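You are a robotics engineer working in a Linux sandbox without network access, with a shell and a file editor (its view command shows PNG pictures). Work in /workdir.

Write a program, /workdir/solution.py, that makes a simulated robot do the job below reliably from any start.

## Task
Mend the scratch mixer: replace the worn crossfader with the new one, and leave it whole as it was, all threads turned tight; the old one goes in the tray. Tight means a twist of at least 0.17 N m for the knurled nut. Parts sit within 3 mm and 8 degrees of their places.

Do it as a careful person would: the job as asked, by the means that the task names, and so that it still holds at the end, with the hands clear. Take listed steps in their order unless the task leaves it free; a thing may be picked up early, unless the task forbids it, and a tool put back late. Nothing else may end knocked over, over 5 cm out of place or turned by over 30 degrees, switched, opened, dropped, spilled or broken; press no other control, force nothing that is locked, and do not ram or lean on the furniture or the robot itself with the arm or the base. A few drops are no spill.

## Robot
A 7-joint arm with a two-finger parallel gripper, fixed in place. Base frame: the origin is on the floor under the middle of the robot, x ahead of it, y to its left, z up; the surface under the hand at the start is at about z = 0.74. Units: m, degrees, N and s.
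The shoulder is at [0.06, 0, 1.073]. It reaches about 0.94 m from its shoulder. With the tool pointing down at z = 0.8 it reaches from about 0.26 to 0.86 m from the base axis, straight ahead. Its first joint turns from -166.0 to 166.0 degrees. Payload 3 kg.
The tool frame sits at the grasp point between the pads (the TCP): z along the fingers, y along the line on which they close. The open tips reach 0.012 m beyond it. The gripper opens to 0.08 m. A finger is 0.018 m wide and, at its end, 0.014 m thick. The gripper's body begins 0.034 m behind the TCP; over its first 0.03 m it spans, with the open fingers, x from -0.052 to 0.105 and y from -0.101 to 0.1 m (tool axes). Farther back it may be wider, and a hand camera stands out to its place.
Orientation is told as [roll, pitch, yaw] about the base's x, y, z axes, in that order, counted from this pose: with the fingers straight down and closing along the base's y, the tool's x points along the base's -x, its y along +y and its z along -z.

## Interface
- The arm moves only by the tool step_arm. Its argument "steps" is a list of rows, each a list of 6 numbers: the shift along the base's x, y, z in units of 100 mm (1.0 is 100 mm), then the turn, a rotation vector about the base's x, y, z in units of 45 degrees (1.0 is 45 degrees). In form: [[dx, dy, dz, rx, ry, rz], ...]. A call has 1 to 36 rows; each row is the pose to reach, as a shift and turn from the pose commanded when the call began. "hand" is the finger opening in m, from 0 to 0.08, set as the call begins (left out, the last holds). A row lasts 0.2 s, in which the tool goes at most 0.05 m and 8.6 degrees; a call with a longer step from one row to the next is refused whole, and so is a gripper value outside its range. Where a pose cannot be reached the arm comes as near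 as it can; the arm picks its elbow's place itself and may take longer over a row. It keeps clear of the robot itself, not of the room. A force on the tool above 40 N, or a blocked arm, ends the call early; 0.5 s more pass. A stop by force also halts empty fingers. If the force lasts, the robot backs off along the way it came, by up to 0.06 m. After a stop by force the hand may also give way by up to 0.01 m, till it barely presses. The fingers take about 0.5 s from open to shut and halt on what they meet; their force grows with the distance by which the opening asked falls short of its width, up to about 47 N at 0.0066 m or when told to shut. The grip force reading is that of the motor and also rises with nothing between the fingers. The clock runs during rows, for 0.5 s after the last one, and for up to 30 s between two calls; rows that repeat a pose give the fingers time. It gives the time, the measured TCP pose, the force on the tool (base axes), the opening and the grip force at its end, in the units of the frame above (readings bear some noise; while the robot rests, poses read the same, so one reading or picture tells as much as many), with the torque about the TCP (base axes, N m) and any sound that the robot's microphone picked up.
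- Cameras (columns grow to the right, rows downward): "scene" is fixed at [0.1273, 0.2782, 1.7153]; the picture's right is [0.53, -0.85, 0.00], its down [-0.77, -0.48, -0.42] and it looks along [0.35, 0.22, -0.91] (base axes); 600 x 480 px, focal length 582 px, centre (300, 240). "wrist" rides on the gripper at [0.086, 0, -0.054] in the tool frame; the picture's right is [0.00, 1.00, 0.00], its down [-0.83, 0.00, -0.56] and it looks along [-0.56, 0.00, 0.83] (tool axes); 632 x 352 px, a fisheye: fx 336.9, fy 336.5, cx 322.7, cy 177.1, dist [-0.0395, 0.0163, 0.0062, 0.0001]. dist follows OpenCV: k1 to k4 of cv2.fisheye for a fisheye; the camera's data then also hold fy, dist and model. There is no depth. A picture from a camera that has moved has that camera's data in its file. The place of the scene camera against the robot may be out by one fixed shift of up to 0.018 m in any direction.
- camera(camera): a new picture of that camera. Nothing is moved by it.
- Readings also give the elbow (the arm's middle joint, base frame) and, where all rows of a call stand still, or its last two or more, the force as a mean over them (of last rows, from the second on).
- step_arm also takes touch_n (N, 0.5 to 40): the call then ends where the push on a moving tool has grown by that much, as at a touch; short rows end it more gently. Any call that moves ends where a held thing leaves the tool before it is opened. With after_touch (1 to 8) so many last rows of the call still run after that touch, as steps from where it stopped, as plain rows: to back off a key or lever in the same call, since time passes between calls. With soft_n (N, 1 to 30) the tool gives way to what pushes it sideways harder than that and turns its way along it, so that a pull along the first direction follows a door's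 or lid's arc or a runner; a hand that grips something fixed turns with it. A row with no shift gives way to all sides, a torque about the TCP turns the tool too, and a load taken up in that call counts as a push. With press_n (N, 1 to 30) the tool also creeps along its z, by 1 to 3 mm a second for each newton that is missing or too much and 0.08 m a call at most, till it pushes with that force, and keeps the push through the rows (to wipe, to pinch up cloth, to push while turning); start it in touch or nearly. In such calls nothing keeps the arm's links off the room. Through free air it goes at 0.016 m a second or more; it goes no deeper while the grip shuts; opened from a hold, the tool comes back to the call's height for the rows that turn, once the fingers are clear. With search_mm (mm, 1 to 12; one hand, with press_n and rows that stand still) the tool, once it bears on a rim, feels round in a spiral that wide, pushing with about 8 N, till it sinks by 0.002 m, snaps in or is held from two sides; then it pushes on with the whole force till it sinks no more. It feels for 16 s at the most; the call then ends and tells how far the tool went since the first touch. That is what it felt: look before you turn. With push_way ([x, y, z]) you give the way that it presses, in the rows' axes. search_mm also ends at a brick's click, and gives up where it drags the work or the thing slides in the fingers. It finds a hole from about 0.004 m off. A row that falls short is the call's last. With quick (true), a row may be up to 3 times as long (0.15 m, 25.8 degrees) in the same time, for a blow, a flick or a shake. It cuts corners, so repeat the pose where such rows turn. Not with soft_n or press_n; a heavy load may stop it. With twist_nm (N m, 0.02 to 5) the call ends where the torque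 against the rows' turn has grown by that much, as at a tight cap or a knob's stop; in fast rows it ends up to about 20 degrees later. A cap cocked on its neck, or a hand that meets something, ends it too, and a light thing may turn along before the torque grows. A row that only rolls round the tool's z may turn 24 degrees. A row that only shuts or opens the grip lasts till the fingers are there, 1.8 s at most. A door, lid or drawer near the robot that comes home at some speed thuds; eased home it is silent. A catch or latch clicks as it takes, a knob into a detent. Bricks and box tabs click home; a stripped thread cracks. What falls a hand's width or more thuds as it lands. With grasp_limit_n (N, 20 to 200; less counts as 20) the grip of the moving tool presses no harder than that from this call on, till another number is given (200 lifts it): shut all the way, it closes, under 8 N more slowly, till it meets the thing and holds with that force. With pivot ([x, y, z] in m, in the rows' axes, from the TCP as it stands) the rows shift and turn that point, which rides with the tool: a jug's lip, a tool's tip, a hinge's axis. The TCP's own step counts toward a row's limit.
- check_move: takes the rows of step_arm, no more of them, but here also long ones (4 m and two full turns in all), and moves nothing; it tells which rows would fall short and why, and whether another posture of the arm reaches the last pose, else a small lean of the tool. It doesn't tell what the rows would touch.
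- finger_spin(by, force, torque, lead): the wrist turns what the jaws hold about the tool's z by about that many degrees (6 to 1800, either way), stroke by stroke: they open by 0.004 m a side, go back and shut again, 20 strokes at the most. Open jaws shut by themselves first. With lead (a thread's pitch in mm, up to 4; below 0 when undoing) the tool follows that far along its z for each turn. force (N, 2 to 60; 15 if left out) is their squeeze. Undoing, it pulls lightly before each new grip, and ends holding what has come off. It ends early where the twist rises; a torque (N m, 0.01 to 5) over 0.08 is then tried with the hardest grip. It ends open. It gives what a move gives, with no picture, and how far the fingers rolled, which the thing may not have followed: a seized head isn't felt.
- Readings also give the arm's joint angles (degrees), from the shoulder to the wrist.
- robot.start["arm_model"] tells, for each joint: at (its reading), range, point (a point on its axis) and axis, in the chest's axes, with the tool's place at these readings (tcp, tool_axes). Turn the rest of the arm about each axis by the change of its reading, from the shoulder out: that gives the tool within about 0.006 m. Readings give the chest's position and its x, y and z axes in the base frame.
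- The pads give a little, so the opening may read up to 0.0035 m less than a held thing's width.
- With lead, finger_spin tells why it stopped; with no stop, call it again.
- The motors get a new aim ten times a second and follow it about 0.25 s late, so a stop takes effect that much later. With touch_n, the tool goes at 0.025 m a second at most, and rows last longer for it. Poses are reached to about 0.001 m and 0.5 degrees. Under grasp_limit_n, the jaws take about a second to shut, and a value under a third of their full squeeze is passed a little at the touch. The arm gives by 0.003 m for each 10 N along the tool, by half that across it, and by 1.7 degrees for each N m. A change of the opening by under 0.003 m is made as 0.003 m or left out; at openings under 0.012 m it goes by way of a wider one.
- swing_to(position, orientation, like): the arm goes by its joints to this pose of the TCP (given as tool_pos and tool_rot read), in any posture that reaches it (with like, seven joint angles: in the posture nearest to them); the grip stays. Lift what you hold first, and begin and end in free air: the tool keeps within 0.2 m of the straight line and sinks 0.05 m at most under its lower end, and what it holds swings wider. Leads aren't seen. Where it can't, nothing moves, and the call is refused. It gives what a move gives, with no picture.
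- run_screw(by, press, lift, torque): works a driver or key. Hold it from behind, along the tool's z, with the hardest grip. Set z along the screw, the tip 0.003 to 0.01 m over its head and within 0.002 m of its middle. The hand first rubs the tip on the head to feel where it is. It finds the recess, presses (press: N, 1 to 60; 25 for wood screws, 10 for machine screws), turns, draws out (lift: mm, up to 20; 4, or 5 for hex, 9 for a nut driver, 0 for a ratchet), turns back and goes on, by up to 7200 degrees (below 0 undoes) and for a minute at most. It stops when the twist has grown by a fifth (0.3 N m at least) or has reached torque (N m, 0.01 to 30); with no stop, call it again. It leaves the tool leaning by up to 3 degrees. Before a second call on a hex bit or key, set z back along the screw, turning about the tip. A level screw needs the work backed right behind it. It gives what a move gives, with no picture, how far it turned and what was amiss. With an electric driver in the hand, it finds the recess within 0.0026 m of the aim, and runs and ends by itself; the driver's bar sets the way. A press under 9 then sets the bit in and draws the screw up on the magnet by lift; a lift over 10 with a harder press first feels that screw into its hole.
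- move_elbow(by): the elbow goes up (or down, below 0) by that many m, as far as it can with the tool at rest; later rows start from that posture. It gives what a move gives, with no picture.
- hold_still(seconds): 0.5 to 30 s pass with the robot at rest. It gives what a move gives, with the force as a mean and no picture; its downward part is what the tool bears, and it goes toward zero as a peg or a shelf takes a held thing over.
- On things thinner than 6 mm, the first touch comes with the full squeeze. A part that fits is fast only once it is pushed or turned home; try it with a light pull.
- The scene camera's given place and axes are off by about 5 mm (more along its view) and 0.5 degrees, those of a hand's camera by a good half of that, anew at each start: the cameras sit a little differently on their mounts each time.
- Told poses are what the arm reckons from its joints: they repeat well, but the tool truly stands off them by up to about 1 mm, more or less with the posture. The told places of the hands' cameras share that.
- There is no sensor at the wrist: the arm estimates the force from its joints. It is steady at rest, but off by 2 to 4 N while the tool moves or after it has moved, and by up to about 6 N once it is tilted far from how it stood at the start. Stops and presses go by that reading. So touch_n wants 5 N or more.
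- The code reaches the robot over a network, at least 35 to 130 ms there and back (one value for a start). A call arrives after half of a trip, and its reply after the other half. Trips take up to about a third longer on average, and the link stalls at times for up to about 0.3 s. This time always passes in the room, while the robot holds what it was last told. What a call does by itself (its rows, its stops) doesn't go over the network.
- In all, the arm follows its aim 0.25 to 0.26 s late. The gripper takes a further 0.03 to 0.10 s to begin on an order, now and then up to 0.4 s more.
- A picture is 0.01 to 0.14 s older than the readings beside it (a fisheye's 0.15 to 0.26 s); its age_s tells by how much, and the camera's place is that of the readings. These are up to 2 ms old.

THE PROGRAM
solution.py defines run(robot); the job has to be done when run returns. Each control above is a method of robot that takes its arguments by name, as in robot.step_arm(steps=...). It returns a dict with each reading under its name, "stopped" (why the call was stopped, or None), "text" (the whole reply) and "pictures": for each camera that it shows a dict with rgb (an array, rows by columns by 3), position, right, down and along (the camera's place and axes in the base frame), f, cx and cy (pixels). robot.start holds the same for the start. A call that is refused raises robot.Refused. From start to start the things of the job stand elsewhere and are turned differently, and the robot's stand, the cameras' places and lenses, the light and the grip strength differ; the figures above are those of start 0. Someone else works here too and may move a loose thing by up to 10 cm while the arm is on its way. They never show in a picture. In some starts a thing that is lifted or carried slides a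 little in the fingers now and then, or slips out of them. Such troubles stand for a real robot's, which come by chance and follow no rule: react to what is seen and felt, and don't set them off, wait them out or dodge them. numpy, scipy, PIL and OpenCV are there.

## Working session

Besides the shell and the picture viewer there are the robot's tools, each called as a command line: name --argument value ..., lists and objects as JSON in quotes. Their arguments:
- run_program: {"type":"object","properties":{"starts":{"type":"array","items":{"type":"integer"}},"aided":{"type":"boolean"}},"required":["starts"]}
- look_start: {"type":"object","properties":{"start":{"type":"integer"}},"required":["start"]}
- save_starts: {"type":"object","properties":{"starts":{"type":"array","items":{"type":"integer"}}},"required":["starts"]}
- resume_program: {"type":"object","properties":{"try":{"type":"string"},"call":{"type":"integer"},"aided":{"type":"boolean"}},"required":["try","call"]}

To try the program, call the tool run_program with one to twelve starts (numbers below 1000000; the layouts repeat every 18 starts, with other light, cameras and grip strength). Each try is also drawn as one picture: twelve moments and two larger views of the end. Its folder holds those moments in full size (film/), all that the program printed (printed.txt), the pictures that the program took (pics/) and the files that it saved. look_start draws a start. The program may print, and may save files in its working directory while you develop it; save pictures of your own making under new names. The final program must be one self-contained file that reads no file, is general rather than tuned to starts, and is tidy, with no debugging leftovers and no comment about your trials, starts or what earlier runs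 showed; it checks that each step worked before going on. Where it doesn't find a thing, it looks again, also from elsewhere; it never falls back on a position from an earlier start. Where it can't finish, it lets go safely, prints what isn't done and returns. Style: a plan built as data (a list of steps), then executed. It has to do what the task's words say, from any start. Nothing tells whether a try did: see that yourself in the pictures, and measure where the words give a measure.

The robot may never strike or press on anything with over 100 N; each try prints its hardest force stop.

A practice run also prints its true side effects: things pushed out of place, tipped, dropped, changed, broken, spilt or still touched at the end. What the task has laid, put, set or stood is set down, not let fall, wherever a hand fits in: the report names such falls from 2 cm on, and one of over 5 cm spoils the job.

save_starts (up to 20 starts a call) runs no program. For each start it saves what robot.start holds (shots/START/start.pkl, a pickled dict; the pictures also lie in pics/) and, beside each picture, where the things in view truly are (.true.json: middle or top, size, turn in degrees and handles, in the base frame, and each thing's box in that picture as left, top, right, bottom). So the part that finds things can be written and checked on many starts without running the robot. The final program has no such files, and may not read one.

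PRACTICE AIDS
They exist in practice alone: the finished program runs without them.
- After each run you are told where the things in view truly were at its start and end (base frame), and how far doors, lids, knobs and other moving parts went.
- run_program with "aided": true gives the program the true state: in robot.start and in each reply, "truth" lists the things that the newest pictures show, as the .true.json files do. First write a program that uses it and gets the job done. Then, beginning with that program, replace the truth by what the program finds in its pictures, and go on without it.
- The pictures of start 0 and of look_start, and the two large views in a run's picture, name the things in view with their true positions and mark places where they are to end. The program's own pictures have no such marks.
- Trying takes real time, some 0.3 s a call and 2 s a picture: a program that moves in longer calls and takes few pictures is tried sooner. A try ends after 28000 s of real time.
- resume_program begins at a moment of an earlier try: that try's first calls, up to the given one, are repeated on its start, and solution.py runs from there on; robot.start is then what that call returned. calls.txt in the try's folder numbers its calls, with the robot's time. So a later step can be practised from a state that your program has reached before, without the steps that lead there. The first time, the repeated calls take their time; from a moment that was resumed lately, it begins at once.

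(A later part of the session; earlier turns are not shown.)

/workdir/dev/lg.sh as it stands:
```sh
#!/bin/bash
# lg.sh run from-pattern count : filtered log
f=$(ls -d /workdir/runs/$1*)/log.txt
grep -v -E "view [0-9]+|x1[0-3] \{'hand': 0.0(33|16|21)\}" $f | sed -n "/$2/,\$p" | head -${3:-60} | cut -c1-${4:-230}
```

run_program --starts '[33,34,35,36,37,38,39,40,41,42,43,44]' --aided true

```text
start 33: the program ran to its end; ended at 674 s after 381 calls; force stops 0; side effects: none; picture: runs/030_start33/film.png
truly, at the start (base frame, m): scratch mixer middle [0.613, 0.358, 0.781], turned -102.0 degrees; fader cover middle [0.538, 0.374, 0.804], turned -102.0 degrees; fader cap middle [0.538, 0.374, 0.824], turned -102.0 degrees; new crossfader middle [0.619, 0.056, 0.751], turned -115.0 degrees; knurled nut middle [0.549, 0.424, 0.82], turned -102.0 degrees; knurled nut middle [0.527, 0.325, 0.82], turned -102.0 degrees; worn crossfader middle [0.538, 0.374, 0.805], turned -102.0 degrees; scrap tray top [0.671, 0.56, 0.744], turned -93.0 degrees
truly, at the end (base frame, m): scratch mixer middle [0.613, 0.359, 0.781], turned -103.0 degrees; fader cover middle [0.54, 0.376, 0.804], turned -103.0 degrees; fader cap middle [0.539, 0.376, 0.824], turned -104.0 degrees; new crossfader middle [0.539, 0.375, 0.805], turned -103.0 degrees; knurled nut middle [0.55, 0.425, 0.82], turned 170.0 degrees; knurled nut middle [0.528, 0.326, 0.82], turned -163.0 degrees; worn crossfader middle [0.668, 0.569, 0.759], turned 49.0 degrees; scrap tray top [0.671, 0.56, 0.744], turned -93.0 degrees; scratch mixer channel two fader middle [0.633, 0.313, 0.801], slid to 0.036 (shut 0.0, open 0.045)
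truly, parts that move: scratch mixer channel one fader slides from 0 (shut) to 45 (open) mm: 36 at the start, 36 to 36 on the way, 36 at the end; scratch mixer channel two fader slides from 0 (shut) to 45 (open) mm: 36 at the start, 36 to 36 on the way, 36 at the end; scratch mixer channel one gain knob turns from -140 (shut) to 140 (open) degrees: 0 at the start, 0 to 0 on the way, -0 at the end; scratch mixer channel two gain knob turns from -140 (shut) to 140 (open) degrees: 0 at the start, 0 to 0 on the way, -0 at the end
put the cover back: the cover slipped out of the fingers
Done: the new fader is in, the mixer is whole and the worn fader is in the tray.
t=674 calls=381 cpu=30

start 34: the program ran to its end; ended at 746 s after 432 calls; force stops 0; side effects: none; picture: runs/030_start34/film.png
truly, at the start (base frame, m): scratch mixer middle [0.531, 0.298, 0.781], turned -89.0 degrees; fader cover middle [0.455, 0.298, 0.804], turned -89.0 degrees; fader cap middle [0.455, 0.298, 0.824], turned -89.0 degrees; new crossfader middle [0.49, 0.023, 0.751], turned 180.0 degrees; knurled nut middle [0.455, 0.348, 0.82], turned -89.0 degrees; knurled nut middle [0.456, 0.247, 0.82], turned -89.0 degrees; worn crossfader middle [0.455, 0.298, 0.805], turned -89.0 degrees; scrap tray top [0.48, 0.522, 0.744], turned -90.0 degrees; tray middle [0.48, 0.522, 0.752], turned -90.0 degrees; scratch mixer channel one fader middle [0.56, 0.339, 0.801], slid to 0.036 (shut 0.0, open 0.045)
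truly, at the end (base frame, m): scratch mixer middle [0.528, 0.296, 0.781], turned -88.0 degrees; fader cover middle [0.452, 0.294, 0.804], turned -88.0 degrees; fader cap middle [0.452, 0.294, 0.824], turned -88.0 degrees; new crossfader middle [0.452, 0.294, 0.805], turned 92.0 degrees; knurled nut middle [0.451, 0.345, 0.82], turned -164.0 degrees; knurled nut middle [0.454, 0.243, 0.82], turned -163.0 degrees; worn crossfader middle [0.494, 0.512, 0.759], turned -129.0 degrees; scrap tray top [0.48, 0.522, 0.744], turned -90.0 degrees; scratch mixer channel two fader middle [0.559, 0.257, 0.801], slid to 0.036 (shut 0.0, open 0.045); scratch mixer channel one fader middle [0.557, 0.337, 0.801], slid to 0.036 (shut 0.0, open 0.045); scratch mixer channel two gain knob middle [0.612, 0.234, 0.803], turned to 0.0 degrees (shut -140.0, open 140.0); scratch mixer channel one gain knob middle [0.608, 0.362, 0.803], turned to 0.0 degrees (shut -140.0, open 140.0); spare part holder middle [0.585, 0.11, 0.747], turned -90.0 degrees
truly, parts that move: scratch mixer channel one fader slides from 0 (shut) to 45 (open) mm: 36 at the start, 36 to 36 on the way, 36 at the end; scratch mixer channel two fader slides from 0 (shut) to 45 (open) mm: 36 at the start, 36 to 36 on the way, 36 at the end; scratch mixer channel one gain knob turns from -140 (shut) to 140 (open) degrees: 0 at the start, 0 to 0 on the way, 0 at the end; scratch mixer channel two gain knob turns from -140 (shut) to 140 (open) degrees: 0 at the start, 0 to 0 on the way, 0 at the end
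plug in the new fader: the new fader slipped out of the fingers
Done: the new fader is in, the mixer is whole and the worn fader is in the tray.
t=746 calls=432 cpu=35

start 35: the program ran to its end; ended at 675 s after 373 calls; force stops 0; side effects: none; picture: runs/030_start35/film.png
truly, at the start (base frame, m): scratch mixer middle [0.491, 0.415, 0.781], turned -101.0 degrees; fader cover middle [0.416, 0.429, 0.804], turned -101.0 degrees; fader cap middle [0.416, 0.429, 0.824], turned -101.0 degrees; new crossfader middle [0.602, 0.229, 0.751], turned 63.0 degrees; knurled nut middle [0.426, 0.479, 0.82], turned -101.0 degrees; knurled nut middle [0.407, 0.379, 0.82], turned -101.0 degrees; worn crossfader middle [0.416, 0.429, 0.805], turned -101.0 degrees; scrap tray top [0.483, 0.625, 0.744], turned -102.0 degrees; speaker driver middle [0.485, -0.01, 0.748], turned -90.0 degrees; spare part holder middle [0.535, 0.21, 0.747], turned -90.0 degrees; scratch mixer channel two gain knob middle [0.56, 0.337, 0.803], turned to 0.0 degrees (shut -140.0, open 140.0); scratch mixer channel two fader middle [0.513, 0.371, 0.801], slid to 0.036 (shut 0.0, open 0.045); grille cap middle [0.58, -0.01, 0.75], turned -90.0 degrees; felt ring middle [0.485, -0.09, 0.749], turned -90.0 degrees; scratch mixer channel one fader middle [0.527, 0.449, 0.801], slid to 0.036 (shut 0.0, open 0.045); ear pad middle [0.675, -0.015, 0.749], turned -90.0 degrees
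truly, at the end (base frame, m): scratch mixer middle [0.488, 0.418, 0.781], turned -102.0 degrees; fader cover middle [0.413, 0.435, 0.804], turned -103.0 degrees; fader cap middle [0.414, 0.434, 0.823], turned -102.0 degrees; new crossfader middle [0.413, 0.434, 0.805], turned -102.0 degrees; knurled nut middle [0.425, 0.484, 0.82], turned 155.0 degrees; knurled nut middle [0.402, 0.385, 0.82], turned -156.0 degrees; worn crossfader middle [0.478, 0.607, 0.764], turned -135.0 degrees; scrap tray top [0.483, 0.625, 0.744], turned -102.0 degrees; scratch mixer channel two fader middle [0.508, 0.373, 0.801], slid to 0.036 (shut 0.0, open 0.045); scratch mixer channel two gain knob middle [0.554, 0.338, 0.803], turned to -0.0 degrees (shut -140.0, open 140.0); scratch mixer channel one fader middle [0.525, 0.451, 0.801], slid to 0.036 (shut 0.0, open 0.045); spare part holder middle [0.535, 0.21, 0.747], turned -90.0 degrees
truly, parts that move: scratch mixer channel two gain knob turns from -140 (shut) to 140 (open) degrees: 0 at the start, 0 to 0 on the way, -0 at the end; scratch mixer channel two fader slides from 0 (shut) to 45 (open) mm: 36 at the start, 36 to 36 on the way, 36 at the end; scratch mixer channel one fader slides from 0 (shut) to 45 (open) mm: 36 at the start, 36 to 36 on the way, 36 at the end; scratch mixer channel one gain knob turns from -140 (shut) to 140 (open) degrees: 0 at the start, 0 to 0 on the way, -0 at the end
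Done: the new fader is in, the mixer is whole and the worn fader is in the tray.
t=675 calls=373 cpu=33

start 36: the program ran to its end; ended at 790 s after 454 calls; force stops 0; side effects: none; picture: runs/030_start36/film.png
truly, at the start (base frame, m): scratch mixer middle [0.443, 0.406, 0.781], turned -101.0 degrees; fader cover middle [0.369, 0.42, 0.804], turned -101.0 degrees; fader cap middle [0.369, 0.42, 0.824], turned -101.0 degrees; new crossfader middle [0.658, 0.228, 0.751], turned 13.0 degrees; knurled nut middle [0.378, 0.47, 0.82], turned -101.0 degrees; knurled nut middle [0.359, 0.37, 0.82], turned -101.0 degrees; worn crossfader middle [0.369, 0.42, 0.805], turned -101.0 degrees; scrap tray top [0.471, 0.618, 0.744], turned -100.0 degrees; scratch mixer channel two gain knob middle [0.512, 0.328, 0.803], turned to 0.0 degrees (shut -140.0, open 140.0); scratch mixer channel two fader middle [0.465, 0.361, 0.801], slid to 0.036 (shut 0.0, open 0.045); spare part holder middle [0.485, 0.21, 0.747], turned -90.0 degrees; scratch mixer channel one fader middle [0.48, 0.44, 0.801], slid to 0.036 (shut 0.0, open 0.045); scratch mixer channel one gain knob middle [0.536, 0.454, 0.803], turned to 0.0 degrees (shut -140.0, open 140.0); speaker driver middle [0.435, -0.01, 0.748], turned -90.0 degrees; grille cap middle [0.53, -0.01, 0.75], turned -90.0 degrees; ear pad middle [0.625, -0.015, 0.749], turned -90.0 degrees
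truly, at the end (base frame, m): scratch mixer middle [0.44, 0.407, 0.781], turned -101.0 degrees; fader cover middle [0.365, 0.422, 0.804], turned -101.0 degrees; fader cap middle [0.365, 0.422, 0.823], turned -101.0 degrees; new crossfader middle [0.365, 0.422, 0.805], turned -101.0 degrees; knurled nut middle [0.375, 0.472, 0.82], turned 176.0 degrees; knurled nut middle [0.355, 0.372, 0.82], turned -155.0 degrees; worn crossfader middle [0.45, 0.6, 0.755], turned -60.0 degrees; scrap tray top [0.472, 0.618, 0.744], turned -100.0 degrees; scratch mixer channel two fader middle [0.461, 0.362, 0.801], slid to 0.036 (shut 0.0, open 0.045); scratch mixer channel two gain knob middle [0.508, 0.328, 0.803], turned to -0.0 degrees (shut -140.0, open 140.0); scratch mixer channel one fader middle [0.477, 0.44, 0.801], slid to 0.036 (shut 0.0, open 0.045); spare part holder middle [0.485, 0.21, 0.747], turned -90.0 degrees; scratch mixer channel one gain knob middle [0.533, 0.453, 0.803], turned to -0.0 degrees (shut -140.0, open 140.0)
truly, parts that move: scratch mixer channel two gain knob turns from -140 (shut) to 140 (open) degrees: 0 at the start, 0 to 0 on the way, -0 at the end; scratch mixer channel two fader slides from 0 (shut) to 45 (open) mm: 36 at the start, 36 to 36 on the way, 36 at the end; scratch mixer channel one fader slides from 0 (shut) to 45 (open) mm: 36 at the start, 36 to 36 on the way, 36 at the end; scratch mixer channel one gain knob turns from -140 (shut) to 140 (open) degrees: 0 at the start, 0 to 0 on the way, -0 at the end
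untwist 20 [77.5, -6.5, -71.3, 117.9, -6.8, 64.4, -134.5]
stand the new fader up: the new fader is not to be found
stand the new fader up: the new fader is not to be found
Done: the new fader is in, the mixer is whole and the worn fader is in the tray.
t=790 calls=454 cpu=88

start 37: the program ran to its end; ended at 657 s after 365 calls; force stops 0; side effects: none; picture: runs/030_start37/film.png
truly, at the start (base frame, m): scratch mixer middle [0.652, 0.472, 0.781], turned -85.0 degrees; fader cover middle [0.576, 0.466, 0.804], turned -85.0 degrees; fader cap middle [0.576, 0.466, 0.824], turned -85.0 degrees; new crossfader middle [0.725, 0.285, 0.751], turned -24.0 degrees; knurled nut middle [0.572, 0.517, 0.82], turned -85.0 degrees; knurled nut middle [0.581, 0.415, 0.82], turned -85.0 degrees; worn crossfader middle [0.576, 0.466, 0.805], turned -85.0 degrees; scrap tray top [0.52, 0.67, 0.744], turned -83.0 degrees; spare part holder middle [0.585, 0.26, 0.747], turned -90.0 degrees; speaker driver middle [0.535, 0.04, 0.748], turned -90.0 degrees; scratch mixer channel two fader middle [0.685, 0.435, 0.801], slid to 0.036 (shut 0.0, open 0.045); grille cap middle [0.63, 0.04, 0.75], turned -90.0 degrees; felt ring middle [0.535, -0.04, 0.749], turned -90.0 degrees; scratch mixer channel two gain knob middle [0.739, 0.415, 0.803], turned to 0.0 degrees (shut -140.0, open 140.0)
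truly, at the end (base frame, m): scratch mixer middle [0.652, 0.469, 0.781], turned -84.0 degrees; fader cover middle [0.577, 0.461, 0.804], turned -84.0 degrees; fader cap middle [0.577, 0.461, 0.823], turned -84.0 degrees; new crossfader middle [0.577, 0.461, 0.805], turned -84.0 degrees; knurled nut middle [0.572, 0.512, 0.82], turned -149.0 degrees; knurled nut middle [0.582, 0.411, 0.82], turned -138.0 degrees; worn crossfader middle [0.525, 0.653, 0.764], turned -120.0 degrees; scrap tray top [0.52, 0.671, 0.744], turned -83.0 degrees; spare part holder middle [0.585, 0.26, 0.747], turned -90.0 degrees
truly, parts that move: scratch mixer channel two fader slides from 0 (shut) to 45 (open) mm: 36 at the start, 36 to 36 on the way, 36 at the end; scratch mixer channel two gain knob turns from -140 (shut) to 140 (open) degrees: 0 at the start, 0 to 0 on the way, -0 at the end; scratch mixer channel one fader slides from 0 (shut) to 45 (open) mm: 36 at the start, 36 to 36 on the way, 36 at the end; scratch mixer channel one gain knob turns from -140 (shut) to 140 (open) degrees: 0 at the start, 0 to 0 on the way, -0 at the end
Done: the new fader is in, the mixer is whole and the worn fader is in the tray.
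t=657 calls=365 cpu=31

start 38: the program ran to its end; ended at 668 s after 380 calls; force stops 0; side effects: none; picture: runs/030_start38/film.png
truly, at the start (base frame, m): scratch mixer middle [0.687, 0.442, 0.781], turned -96.0 degrees; fader cover middle [0.612, 0.451, 0.804], turned -96.0 degrees; fader cap middle [0.612, 0.451, 0.824], turned -96.0 degrees; new crossfader middle [0.465, 0.373, 0.751], turned 172.0 degrees; knurled nut middle [0.617, 0.501, 0.82], turned -96.0 degrees; knurled nut middle [0.606, 0.4, 0.82], turned -96.0 degrees; worn crossfader middle [0.612, 0.451, 0.805], turned -96.0 degrees; scrap tray top [0.578, 0.636, 0.744], turned -96.0 degrees; spare part holder middle [0.585, 0.26, 0.747], turned -90.0 degrees; scratch mixer channel two fader middle [0.712, 0.399, 0.801], slid to 0.036 (shut 0.0, open 0.045); tray middle [0.578, 0.636, 0.752], turned -96.0 degrees; scratch mixer channel one fader middle [0.721, 0.479, 0.801], slid to 0.036 (shut 0.0, open 0.045); scratch mixer channel two gain knob middle [0.762, 0.37, 0.803], turned to 0.0 degrees (shut -140.0, open 140.0)
truly, at the end (base frame, m): scratch mixer middle [0.686, 0.444, 0.781], turned -98.0 degrees; fader cover middle [0.61, 0.454, 0.804], turned -98.0 degrees; fader cap middle [0.61, 0.454, 0.823], turned -98.0 degrees; new crossfader middle [0.61, 0.454, 0.805], turned -98.0 degrees; knurled nut middle [0.617, 0.505, 0.82], turned 176.0 degrees; knurled nut middle [0.604, 0.403, 0.82], turned -112.0 degrees; worn crossfader middle [0.578, 0.627, 0.764], turned -135.0 degrees; scrap tray top [0.578, 0.636, 0.744], turned -96.0 degrees; spare part holder middle [0.585, 0.26, 0.747], turned -90.0 degrees; speaker driver middle [0.535, 0.04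, 0.748], turned -90.0 degrees
truly, parts that move: scratch mixer channel two fader slides from 0 (shut) to 45 (open) mm: 36 at the start, 36 to 36 on the way, 36 at the end; scratch mixer channel one fader slides from 0 (shut) to 45 (open) mm: 36 at the start, 36 to 36 on the way, 36 at the end; scratch mixer channel two gain knob turns from -140 (shut) to 140 (open) degrees: 0 at the start, 0 to 0 on the way, -0 at the end; scratch mixer channel one gain knob turns from -140 (shut) to 140 (open) degrees: 0 at the start, 0 to 0 on the way, -0 at the end
put the cover back: the cover slipped out of the fingers
Done: the new fader is in, the mixer is whole and the worn fader is in the tray.
t=668 calls=380 cpu=32

start 39: the program ran to its end; ended at 665 s after 369 calls; force stops 0; side effects: none; picture: runs/030_start39/film.png
truly, at the start (base frame, m): scratch mixer middle [0.68, 0.472, 0.781], turned -88.0 degrees; fader cover middle [0.604, 0.47, 0.804], turned -88.0 degrees; fader cap middle [0.604, 0.47, 0.824], turned -88.0 degrees; new crossfader middle [0.472, 0.348, 0.751], turned -81.0 degrees; knurled nut middle [0.602, 0.52, 0.82], turned -88.0 degrees; knurled nut middle [0.605, 0.419, 0.82], turned -88.0 degrees; worn crossfader middle [0.604, 0.47, 0.805], turned -88.0 degrees; scrap tray top [0.542, 0.658, 0.744], turned -88.0 degrees; tray middle [0.542, 0.658, 0.752], turned -88.0 degrees; spare part holder middle [0.585, 0.26, 0.747], turned -90.0 degrees
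truly, at the end (base frame, m): scratch mixer middle [0.68, 0.47, 0.781], turned -88.0 degrees; fader cover middle [0.605, 0.468, 0.804], turned -88.0 degrees; fader cap middle [0.605, 0.468, 0.824], turned -88.0 degrees; new crossfader middle [0.604, 0.467, 0.805], turned -88.0 degrees; knurled nut middle [0.602, 0.519, 0.82], turned -154.0 degrees; knurled nut middle [0.606, 0.417, 0.82], turned -129.0 degrees; worn crossfader middle [0.545, 0.65, 0.764], turned -134.0 degrees; scrap tray top [0.542, 0.658, 0.744], turned -88.0 degrees; spare part holder middle [0.585, 0.26, 0.747], turned -90.0 degrees; speaker driver middle [0.535, 0.04, 0.748], turned -90.0 degrees
truly, parts that move: scratch mixer channel one fader slides from 0 (shut) to 45 (open) mm: 36 at the start, 36 to 36 on the way, 36 at the end; scratch mixer channel two fader slides from 0 (shut) to 45 (open) mm: 36 at the start, 36 to 36 on the way, 36 at the end; scratch mixer channel one gain knob turns from -140 (shut) to 140 (open) degrees: 0 at the start, 0 to 0 on the way, -0 at the end; scratch mixer channel two gain knob turns from -140 (shut) to 140 (open) degrees: 0 at the start, 0 to 0 on the way, -0 at the end
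Done: the new fader is in, the mixer is whole and the worn fader is in the tray.
t=665 calls=369 cpu=28

start 40: the program ran to its end; ended at 665 s after 366 calls; force stops 0; side effects: none; picture: runs/030_start40/film.png
truly, at the start (base frame, m): scratch mixer middle [0.534, 0.285, 0.781], turned -87.0 degrees; fader cover middle [0.458, 0.281, 0.804], turned -87.0 degrees; fader cap middle [0.458, 0.281, 0.824], turned -87.0 degrees; new crossfader middle [0.489, 0.091, 0.751], turned 64.0 degrees; knurled nut middle [0.455, 0.332, 0.82], turned -87.0 degrees; knurled nut middle [0.461, 0.23, 0.82], turned -87.0 degrees; worn crossfader middle [0.458, 0.281, 0.805], turned -87.0 degrees; scrap tray top [0.641, 0.503, 0.744], turned -62.0 degrees; scratch mixer channel one fader middle [0.561, 0.327, 0.801], slid to 0.036 (shut 0.0, open 0.045); scratch mixer channel two fader middle [0.565, 0.247, 0.801], slid to 0.036 (shut 0.0, open 0.045); scratch mixer channel one gain knob middle [0.612, 0.354, 0.803], turned to 0.0 degrees (shut -140.0, open 140.0); scratch mixer channel two gain knob middle [0.619, 0.226, 0.803], turned to 0.0 degrees (shut -140.0, open 140.0)
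truly, at the end (base frame, m): scratch mixer middle [0.531, 0.285, 0.781], turned -87.0 degrees; fader cover middle [0.456, 0.282, 0.804], turned -87.0 degrees; fader cap middle [0.456, 0.282, 0.823], turned -87.0 degrees; new crossfader middle [0.456, 0.282, 0.805], turned -87.0 degrees; knurled nut middle [0.453, 0.333, 0.82], turned -122.0 degrees; knurled nut middle [0.458, 0.231, 0.82], turned -124.0 degrees; worn crossfader middle [0.645, 0.496, 0.764], turned -104.0 degrees; scrap tray top [0.641, 0.503, 0.744], turned -62.0 degrees; scratch mixer channel two fader middle [0.563, 0.247, 0.801], slid to 0.036 (shut 0.0, open 0.045); scratch mixer channel one fader middle [0.559, 0.326, 0.801], slid to 0.036 (shut 0.0, open 0.045); scratch mixer channel two gain knob middle [0.616, 0.225, 0.803], turned to -0.0 degrees (shut -140.0, open 140.0); scratch mixer channel one gain knob middle [0.61, 0.353, 0.803], turned to -0.0 degrees (shut -140.0, open 140.0); spare part holder middle [0.585, 0.11, 0.747], turned -90.0 degrees
truly, parts that move: scratch mixer channel one fader slides from 0 (shut) to 45 (open) mm: 36 at the start, 36 to 36 on the way, 36 at the end; scratch mixer channel two fader slides from 0 (shut) to 45 (open) mm: 36 at the start, 36 to 36 on the way, 36 at the end; scratch mixer channel one gain knob turns from -140 (shut) to 140 (open) degrees: 0 at the start, 0 to 0 on the way, -0 at the end; scratch mixer channel two gain knob turns from -140 (shut) to 140 (open) degrees: 0 at the start, 0 to 0 on the way, -0 at the end
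Done: the new fader is in, the mixer is whole and the worn fader is in the tray.
t=665 calls=366 cpu=29

start 41: the program ran to its end; ended at 686 s after 367 calls; force stops 0; side effects: none; picture: runs/030_start41/film.png
truly, at the start (base frame, m): scratch mixer middle [0.583, 0.288, 0.781], turned -89.0 degrees; fader cover middle [0.507, 0.286, 0.804], turned -89.0 degrees; fader cap middle [0.507, 0.286, 0.824], turned -89.0 degrees; new crossfader middle [0.486, 0.094, 0.751], turned 109.0 degrees; knurled nut middle [0.506, 0.337, 0.82], turned -89.0 degrees; knurled nut middle [0.508, 0.235, 0.82], turned -89.0 degrees; worn crossfader middle [0.507, 0.286, 0.805], turned -89.0 degrees; scrap tray top [0.59, 0.522, 0.744], turned -90.0 degrees; scratch mixer channel one fader middle [0.611, 0.329, 0.801], slid to 0.036 (shut 0.0, open 0.045); scratch mixer channel two fader middle [0.613, 0.249, 0.801], slid to 0.036 (shut 0.0, open 0.045); scratch mixer channel one gain knob middle [0.663, 0.354, 0.803], turned to 0.0 degrees (shut -140.0, open 140.0); scratch mixer channel two gain knob middle [0.666, 0.226, 0.803], turned to 0.0 degrees (shut -140.0, open 140.0); spare part holder middle [0.585, 0.11, 0.747], turned -90.0 degrees; tray middle [0.59, 0.522, 0.752], turned -90.0 degrees
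truly, at the end (base frame, m): scratch mixer middle [0.582, 0.288, 0.781], turned -89.0 degrees; fader cover middle [0.506, 0.285, 0.804], turned -88.0 degrees; fader cap middle [0.506, 0.286, 0.823], turned -88.0 degrees; new crossfader middle [0.506, 0.286, 0.805], turned -89.0 degrees; knurled nut middle [0.505, 0.337, 0.82], turned -159.0 degrees; knurled nut middle [0.507, 0.235, 0.82], turned -108.0 degrees; worn crossfader middle [0.596, 0.516, 0.764], turned -135.0 degrees; scrap tray top [0.591, 0.523, 0.744], turned -90.0 degrees; scratch mixer channel two fader middle [0.612, 0.249, 0.801], slid to 0.036 (shut 0.0, open 0.045); scratch mixer channel one fader middle [0.61, 0.329, 0.801], slid to 0.036 (shut 0.0, open 0.045); spare part holder middle [0.585, 0.11, 0.747], turned -90.0 degrees; scratch mixer channel two gain knob middle [0.666, 0.226, 0.803], turned to -0.0 degrees (shut -140.0, open 140.0)
truly, parts that move: scratch mixer channel one fader slides from 0 (shut) to 45 (open) mm: 36 at the start, 36 to 36 on the way, 36 at the end; scratch mixer channel two fader slides from 0 (shut) to 45 (open) mm: 36 at the start, 36 to 36 on the way, 36 at the end; scratch mixer channel one gain knob turns from -140 (shut) to 140 (open) degrees: 0 at the start, 0 to 0 on the way, -0 at the end; scratch mixer channel two gain knob turns from -140 (shut) to 140 (open) degrees: 0 at the start, 0 to 0 on the way, -0 at the end
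Done: the new fader is in, the mixer is whole and the worn fader is in the tray.
t=686 calls=367 cpu=33

start 42: the program ran to its end; ended at 696 s after 407 calls; force stops 0; side effects: none; picture: runs/030_start42/film.png
truly, at the start (base frame, m): scratch mixer middle [0.514, 0.431, 0.781], turned -87.0 degrees; fader cover middle [0.438, 0.427, 0.804], turned -87.0 degrees; fader cap middle [0.438, 0.427, 0.824], turned -87.0 degrees; new crossfader middle [0.623, 0.198, 0.751], turned 41.0 degrees; knurled nut middle [0.435, 0.478, 0.82], turned -87.0 degrees; knurled nut middle [0.44, 0.376, 0.82], turned -87.0 degrees; worn crossfader middle [0.438, 0.427, 0.805], turned -87.0 degrees; scrap tray top [0.535, 0.631, 0.744], turned -82.0 degrees; speaker driver middle [0.485, 0.04, 0.748], turned -90.0 degrees; grille cap middle [0.58, 0.04, 0.75], turned -90.0 degrees; felt ring middle [0.485, -0.04, 0.749], turned -90.0 degrees; spare part holder middle [0.535, 0.26, 0.747], turned -90.0 degrees; ear pad middle [0.675, 0.035, 0.749], turned -90.0 degrees; ear cup middle [0.605, -0.091, 0.753], turned -90.0 degrees; scratch mixer channel two gain knob middle [0.599, 0.371, 0.803], turned to 0.0 degrees (shut -140.0, open 140.0); scratch mixer channel two fader middle [0.545, 0.393, 0.801], slid to 0.036 (shut 0.0, open 0.045)
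truly, at the end (base frame, m): scratch mixer middle [0.511, 0.431, 0.781], turned -88.0 degrees; fader cover middle [0.435, 0.429, 0.804], turned -88.0 degrees; fader cap middle [0.435, 0.429, 0.824], turned -88.0 degrees; new crossfader middle [0.435, 0.429, 0.805], turned -88.0 degrees; knurled nut middle [0.433, 0.48, 0.82], turned -146.0 degrees; knurled nut middle [0.437, 0.378, 0.82], turned -163.0 degrees; worn crossfader middle [0.537, 0.621, 0.764], turned -119.0 degrees; scrap tray top [0.536, 0.632, 0.744], turned -82.0 degrees; scratch mixer channel two fader middle [0.542, 0.393, 0.801], slid to 0.036 (shut 0.0, open 0.045); spare part holder middle [0.535, 0.26, 0.747], turned -90.0 degrees; scratch mixer channel one fader middle [0.539, 0.473, 0.801], slid to 0.036 (shut 0.0, open 0.045); scratch mixer channel two gain knob middle [0.595, 0.37, 0.803], turned to -0.0 degrees (shut -140.0, open 140.0)
truly, parts that move: scratch mixer channel two gain knob turns from -140 (shut) to 140 (open) degrees: 0 at the start, 0 to 0 on the way, -0 at the end; scratch mixer channel two fader slides from 0 (shut) to 45 (open) mm: 36 at the start, 36 to 36 on the way, 36 at the end; scratch mixer channel one fader slides from 0 (shut) to 45 (open) mm: 36 at the start, 36 to 36 on the way, 36 at the end; scratch mixer channel one gain knob turns from -140 (shut) to 140 (open) degrees: 0 at the start, 0 to 0 on the way, -0 at the end
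Done: the new fader is in, the mixer is whole and the worn fader is in the tray.
t=696 calls=407 cpu=36

start 43: the program ran to its end; ended at 699 s after 387 calls; force stops 0; side effects: none; picture: runs/030_start43/film.png
truly, at the start (base frame, m): scratch mixer middle [0.657, 0.383, 0.781], turned -85.0 degrees; fader cover middle [0.581, 0.376, 0.804], turned -85.0 degrees; fader cap middle [0.581, 0.376, 0.824], turned -85.0 degrees; new crossfader middle [0.674, 0.088, 0.751], turned -74.0 degrees; knurled nut middle [0.576, 0.427, 0.82], turned -85.0 degrees; knurled nut middle [0.586, 0.325, 0.82], turned -85.0 degrees; worn crossfader middle [0.581, 0.376, 0.805], turned -85.0 degrees; scrap tray top [0.628, 0.59, 0.744], turned -83.0 degrees
truly, at the end (base frame, m): scratch mixer middle [0.654, 0.378, 0.781], turned -83.0 degrees; fader cover middle [0.579, 0.368, 0.804], turned -83.0 degrees; fader cap middle [0.578, 0.368, 0.824], turned -83.0 degrees; new crossfader middle [0.578, 0.368, 0.805], turned -83.0 degrees; knurled nut middle [0.572, 0.419, 0.82], turned -131.0 degrees; knurled nut middle [0.585, 0.318, 0.82], turned -143.0 degrees; worn crossfader middle [0.63, 0.579, 0.764], turned -135.0 degrees; scrap tray top [0.629, 0.59, 0.744], turned -83.0 degrees; spare part holder middle [0.585, 0.21, 0.747], turned -90.0 degrees
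truly, parts that move: scratch mixer channel one fader slides from 0 (shut) to 45 (open) mm: 36 at the start, 36 to 36 on the way, 36 at the end; scratch mixer channel two fader slides from 0 (shut) to 45 (open) mm: 36 at the start, 36 to 36 on the way, 36 at the end; scratch mixer channel one gain knob turns from -140 (shut) to 140 (open) degrees: 0 at the start, 0 to 0 on the way, -0 at the end; scratch mixer channel two gain knob turns from -140 (shut) to 140 (open) degrees: 0 at the start, 0 to 0 on the way, -0 at the end
untwist 128 [104.0, 53.9, -82.7, 141.9, 70.4, 58.3, -89.4]
Done: the new fader is in, the mixer is whole and the worn fader is in the tray.
t=699 calls=386 cpu=36

start 44: the program ran to its end; ended at 294 s after 205 calls; force stops 0; side effects: none; picture: runs/030_start44/film.png
truly, at the start (base frame, m): scratch mixer middle [0.672, 0.458, 0.781], turned -95.0 degrees; fader cover middle [0.596, 0.464, 0.804], turned -95.0 degrees; fader cap middle [0.596, 0.464, 0.824], turned -95.0 degrees; new crossfader middle [0.578, 0.275, 0.751], turned 170.0 degrees; knurled nut middle [0.6, 0.515, 0.82], turned -95.0 degrees; knurled nut middle [0.592, 0.413, 0.82], turned -95.0 degrees; worn crossfader middle [0.596, 0.464, 0.805], turned -95.0 degrees; scrap tray top [0.555, 0.661, 0.744], turned -90.0 degrees
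truly, at the end (base frame, m): scratch mixer middle [0.672, 0.458, 0.781], turned -94.0 degrees; fader cover middle [0.596, 0.463, 0.804], turned -94.0 degrees; fader cap middle [0.586, 0.196, 0.749], turned -30.0 degrees; new crossfader middle [0.644, 0.195, 0.76], turned 135.0 degrees; knurled nut middle [0.6, 0.514, 0.82], turned -94.0 degrees; knurled nut middle [0.626, 0.157, 0.748], turned 169.0 degrees; worn crossfader middle [0.596, 0.463, 0.805], turned -94.0 degrees; scrap tray top [0.555, 0.661, 0.744], turned -90.0 degrees; spare part holder middle [0.685, 0.26, 0.747], turned -90.0 degrees; grille cap middle [0.73, 0.04, 0.75], turned -90.0 degrees; scratch mixer channel two gain knob middle [0.749, 0.388, 0.803], turned to 0.0 degrees (shut -140.0, open 140.0); scratch mixer channel two fader middle [0.698, 0.416, 0.801], slid to 0.036 (shut 0.0, open 0.045); ear pad middle [0.825, 0.035, 0.749], turned -90.0 degrees; scratch mixer channel one fader middle [0.704, 0.495, 0.801], slid to 0.036 (shut 0.0, open 0.045); scratch mixer channel one gain knob middle [0.758, 0.516, 0.803], turned to 0.0 degrees (shut -140.0, open 140.0); leaflet middle [0.959, 0.436, 0.873], turned -100.0 degrees
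truly, parts that move: scratch mixer channel two fader slides from 0 (shut) to 45 (open) mm: 36 at the start, 36 to 36 on the way, 36 at the end; scratch mixer channel one fader slides from 0 (shut) to 45 (open) mm: 36 at the start, 36 to 36 on the way, 36 at the end; scratch mixer channel two gain knob turns from -140 (shut) to 140 (open) degrees: 0 at the start, 0 to 0 on the way, 0 at the end; scratch mixer channel one gain knob turns from -140 (shut) to 140 (open) degrees: 0 at the start, 0 to 0 on the way, 0 at the end
stand the new fader up: the new fader does not come to rest where it is meant to
stand the new fader up: the new fader does not come to rest where it is meant to
stand the new fader up: the new fader does not come to rest where it is meant to
stand the new fader up: the new fader does not come to rest where it is meant to
stand the new fader up: the new fader does not come to rest where it is meant to
stand the new fader up: the new fader does not come to rest where it is meant to
stand the new fader up: the new fader does not come to rest where it is meant to
stand the new fader up: the arm did not get where it was sent
Not done: stand the new fader up; undo the left nut; lift off the cover; put the worn fader in the tray; plug in the new fader; put the cover back; do the left nut up tight; do the right nut up tight; push the cap on; take the hand away
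t=294 calls=205 cpu=31
```

```bash
cd /workdir; dev/lg.sh 030_start44 "stand the new fader up" 200 240 | sed -E 's/ J [-0-9 ]+/ /' | grep -v -E "chose cost.*865.0" | sed -n '1,70p' | cut -c1-215
```

```text
[ 81  158.8] ===== stand the new fader up
[ 83  161.1]    x7 {'hand': 0.08} [578.8, 274.0, 865.5] [0.1, 0.0, 70.2] F [0.9, 1.2, 0.0] gap 80.0 
[ 84  161.1] sightings new fader [('0.80', '(577.6 263.5 751.0 yaw 169.8 tilt 90.0)')]
[ 84  161.1] shows new fader True 0.80 ['0.80', '0.70'] (577.6 263.5 751.0 yaw 169.8 tilt 90.0) TRUE d=[1.4, -1.5, 0.0] yaw 170.0 tilt 90
[ 84  161.1] none of cost 8.61
[ 85  161.1] chose cost 0.14 (best 0.14) (578.8 270.4 766.0 yaw 169.8 tilt 180.0) wind -80
[ 86  164.3]    x8 {'hand': 0.04} [578.6, 270.1, 820.1] [0.0, -0.1, -10.0] F [1.0, 0.7, -1.1] gap 40.0 
[ 87  164.3] shows new fader True 0.75 [] (576.9 263.5 751.0 yaw 169.9 tilt 90.0) TRUE d=[0.6, -1.5, 0.0] yaw 170.0 tilt 90
[ 88  165.4]    x2 {'hand': 0.04} [578.1, 269.5, 801.0] [-0.1, -0.1, -10.0] F [1.8, -0.6, 0.1] gap 40.0 
[ 89  168.4]    x12 {'touch_n': 7} [578.4, 270.9, 765.8] [0.0, -0.1, -10.0] F [2.4, 0.7, 0.4] gap 40.0 
[ 90  169.3]    x1 {'hand': 0} [578.4, 270.9, 765.8] [0.0, -0.1, -10.0] F [2.3, 0.8, 0.4] gap 13.1 
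[ 91  169.3] in hand new fader True [0.81, 0.84, 0.78] off [ 0.2  0.  -0.2] [0. 0. 0.] TRUE d=[0.8, -1.0, 0.0] yaw 170.0 tilt 90
[ 92  171.0]    x5  [578.0, 270.8, 821.1] [0.0, -0.1, -10.0] F [0.2, 0.2, -1.4] gap 13.1 
[ 93  171.0] chose cost 0.71 (best 0.71) (744.3 119.3 757.0 yaw -60.0 tilt 128.0) wind 66
[ 94  174.8]    x15  [747.1, 116.2, 820.9] [0.2, -0.1, 29.8] F [-0.2, 1.3, 1.0] gap 13.1 
[ 95  174.8] in hand new fader True [0.78, 0.87, 0.87] off [ 0.2  0.  -0.2] [0. 0. 0.] TRUE d=[0.4, -1.2, 0.1] yaw -150.0 tilt 90
[ 96  176.2]    x3  [746.8, 115.8, 791.3] [0.2, 0.0, 29.8] F [-0.5, 0.5, 0.9] gap 13.1 
[ 97  179.0]    x12 {'touch_n': 7} [746.5, 117.1, 765.8] [-0.3, 0.1, 29.8] F [-1.8, 0.7, 1.2] gap 13.1 stopped in row 12: TOUCH
[ 98  180.0]    x1 {'hand': 0.04} [746.2, 116.7, 765.8] [-0.3, 0.1, 30.3] F [-0.5, 1.0, 0.5] gap 40.0 
[ 99  181.6]    x5  [745.9, 115.8, 821.1] [-0.3, 0.0, 30.3] F [0.1, 0.5, -0.7] gap 40.0 
[100  181.6] shows new fader True 0.75 [] (750.5 109.8 751.0 yaw -150.0 tilt 90.3) TRUE d=[0.4, -1.4, -0.1] yaw -150.0 tilt 90
[102  183.4]    x5 {'hand': 0.08} [745.3, 119.4, 865.0] [-0.3, 0.3, 54.2] F [0.0, 0.2, -1.1] gap 80.0 
[103  183.4] sightings new fader [('0.66', '(749.9 109.5 751.0 yaw -149.9 tilt 90.0)')]
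[103  183.4] shows new fader True 0.67 ['0.66', '0.57'] (749.9 109.4 751.0 yaw -149.9 tilt 90.3) TRUE d=[-0.2, -1.8, -0.1] yaw -150.0 tilt 90
[104  183.4] chose cost 0.61 (best 0.61) (744.4 119.0 756.9 yaw -59.7 tilt 127.7) wind 66
[105  186.9]    x10 {'hand': 0.08} [743.5, 118.9, 812.1] [-0.1, 52.1, 120.1] F [0.1, 3.2, -1.1] gap 80.0 
[106  186.9] shows new fader True 0.80 [] (750.0 110.3 751.0 yaw -150.0 tilt 90.3) TRUE d=[-0.1, -1.0, -0.1] yaw -150.0 tilt 90
[107  188.0]    x2 {'hand': 0.08} [744.6, 119.4, 791.6] [-0.1, 52.1, 120.1] F [-0.6, 2.9, 0.0] gap 80.0 
[108  190.9]    x12 {'touch_n': 7} [744.7, 119.8, 756.8] [0.4, 52.4, 120.4] F [0.1, 1.4, 0.9] gap 80.0 
[109  191.9]    x1 {'hand': 0} [744.7, 119.8, 756.9] [0.5, 52.4, 120.5] F [-0.1, 1.5, 0.8] gap 73.3 
[110  191.9] in hand new fader True [0.83, 0.83, 0.74] off [-1.5  0.1  0.9] [0.5 0.8 0.2] TRUE d=[-0.0, -1.0, -2.0] yaw -149.0 tilt 90
[111  193.6]    x5  [745.0, 120.0, 811.7] [0.4, 52.4, 120.4] F [-1.1, 2.0, -0.6] gap 73.3 
[112  193.6] chose cost 0.67 (best 0.67) (619.0 153.4 765.7 yaw -169.8 tilt 141.2) wind -48
[114  197.2]    x14  [627.3, 155.0, 864.6] [0.0, 0.2, 58.9] F [-0.3, 0.5, 0.0] gap 73.6 
[115  197.2] in hand new fader True [0.74, 0.84, 0.86] off [-1.5  0.1  0.9] [0.5 0.8 0.2] TRUE d=[1.2, 1.0, -1.8] yaw 149.0 tilt 38
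[115  197.2] sightings right nut [('0.69', '(626.1 155.1 740.0 yaw -4.9 tilt 0.0)')]
[115  197.2] shows right nut True 0.69 ['0.69', '0.59'] (626.1 155.1 740.0 yaw 169.2 tilt 0.1) TRUE d=[0.1, -1.9, -0.5] yaw 169.0 tilt 0
[116  197.2] chose cost 0.67 (best 0.67) (618.4 153.6 765.7 yaw -169.8 tilt 141.2) wind -49
[117  201.6]    x14  [618.2, 153.2, 821.1] [0.2, -38.7, 10.3] F [0.3, 1.4, -1.8] gap 73.3 
[118  201.6] in hand new fader True [0.72, 0.87, 0.86] off [-1.5  0.1  0.9] [0.5 0.8 0.2] TRUE d=[1.9, -0.3, -0.5] yaw 100.0 tilt 1
[119  202.9]    x3  [618.8, 153.9, 791.2] [0.2, -38.8, 10.4] F [1.1, 0.2, 0.7] gap 73.3 
[120  204.3]    x12 {'touch_n': 7} [618.9, 154.3, 782.7] [0.2, -38.7, 10.4] F [1.6, 0.0, 2.2] gap 73.3 out of reach, approached as far as the arm can: row 4 (row 4: joint 6 at its end (1 is at the shoulder); short b
[120  204.3] !!!!! SETBACK the new fader does not come to rest where it is meant to
[121  206.2]    x7  [618.8, 154.2, 865.0] [0.1, -38.3, 10.4] F [1.7, -0.1, -0.9] gap 73.3 
[122  206.2]    check would fall short: row 1, 2 (row 1: joint 6 at its end (1 is at the shoulder); short by 0.014 m and 0.0 degrees; another posture of the arm reaches the last pose)
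[123  206.2] chose cost 0.81 (best 0.67) (618.3 154.9 765.7 yaw -179.8 tilt 141.2) wind -59
[125  208.8]    x9  [626.5, 154.4, 865.3] [0.1, 0.3, 58.8] F [-0.8, 1.4, -0.6] gap 73.3 
[126  208.8] in hand new fader True [0.86, 0.85, 0.85] off [-1.5  0.1  0.9] [0.5 0.8 0.2] TRUE d=[0.4, 0.3, -1.1] yaw 149.0 tilt 38
[126  208.8] sightings right nut [('0.70', '(625.9 155.4 740.0 yaw 3.7 tilt 0.0)')]
[126  208.8] shows right nut True 0.71 ['0.70', '0.61'] (625.9 155.4 740.0 yaw 177.3 tilt 0.1) TRUE d=[-0.1, -1.6, -0.5] yaw 169.0 tilt 0
[127  208.8] chose cost 0.67 (best 0.67) (618.2 153.9 765.7 yaw -169.8 tilt 141.2) wind -49
[128  212.7]    x12  [618.6, 154.2, 820.8] [0.5, -38.4, 10.3] F [0.7, 1.3, -0.9] gap 73.3 
[129  212.7] in hand new fader True [0.73, 0.87, 0.81] off [-1.5  0.1  0.9] [0.5 0.8 0.2] TRUE d=[2.3, -0.2, 0.1] yaw 100.0 tilt 1
[130  214.0]    x3  [617.8, 153.5, 790.1] [0.0, -38.9, 10.6] F [1.5, 0.1, -0.4] gap 73.3 
[131  215.2]    x12 {'touch_n': 7} [618.4, 154.4, 785.2] [0.0, -38.8, 10.6] F [1.9, 1.2, -1.7] gap 73.3 out of reach, approached as far as the arm can: row 3 (row 3: joint 6 at its end (1 is at the shoulder); short 
[131  215.2] !!!!! SETBACK the new fader does not come to rest where it is meant to
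[132  217.2]    x7  [618.4, 154.3, 864.8] [0.5, -38.4, 9.8] F [3.2, 0.7, -0.9] gap 73.3 
[133  217.2]    check would fall short: row 1, 2 (row 1: joint 6 at its end (1 is at the shoulder); short by 0.015 m and 0.0 degrees; another posture of the arm reaches the last pose)
[134  217.2] chose cost 0.81 (best 0.67) (618.0 155.3 765.7 yaw -179.8 tilt 141.2) wind -59
[136  219.8]    x9  [625.7, 155.0, 864.7] [0.2, 0.3, 58.6] F [0.5, 0.1, -0.8] gap 73.3 
[137  219.8] in hand new fader True [0.81, 0.85, 0.85] off [-1.5  0.1  0.9] [0.5 0.8 0.2] TRUE d=[0.6, 0.9, -1.7] yaw 149.0 tilt 38
[137  219.8] sightings right nut [('0.68', '(625.9 155.4 740.0 yaw -4.7 tilt 0.0)')]
[137  219.8] shows right nut True 0.68 ['0.68', '0.59'] (625.9 155.4 740.0 yaw 177.4 tilt 0.1) TRUE d=[-0.1, -1.6, -0.5] yaw 169.0 tilt 0
[138  219.8] chose cost 0.69 (best 0.69) (618.1 153.9 765.7 yaw -169.8 tilt 141.2) wind -49
[139  224.2]    x14  [617.6, 153.7, 820.8] [0.3, -38.6, 10.0] F [1.8, -1.0, 0.7] gap 73.3 
[140  224.2] in hand new fader True [0.71, 0.84, 0.84] off [-1.5  0.1  0.9] [0.5 0.8 0.2] TRUE d=[2.3, -0.8, 0.1] yaw 100.0 tilt 1
[141  225.5]    x3  [618.5, 154.3, 791.1] [0.3, -38.6, 10.0] F [0.2, -1.5, -1.0] gap 73.3 
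[142  226.9]    x12 {'touch_n': 7} [618.6, 154.1, 784.7] [0.3, -38.6, 10.1] F [0.5, -1.5, -0.1] gap 73.3 out of reach, approached as far as the arm can: row 4 (row 4: joint 6 at its end (1 is at the shoulder); shor
[142  226.9] !!!!! SETBACK the new fader does not come to rest where it is meant to
[143  228.9]    x7  [618.8, 154.3, 865.1] [0.3, -38.6, 10.0] F [3.1, 0.4, -0.8] gap 73.3 
```

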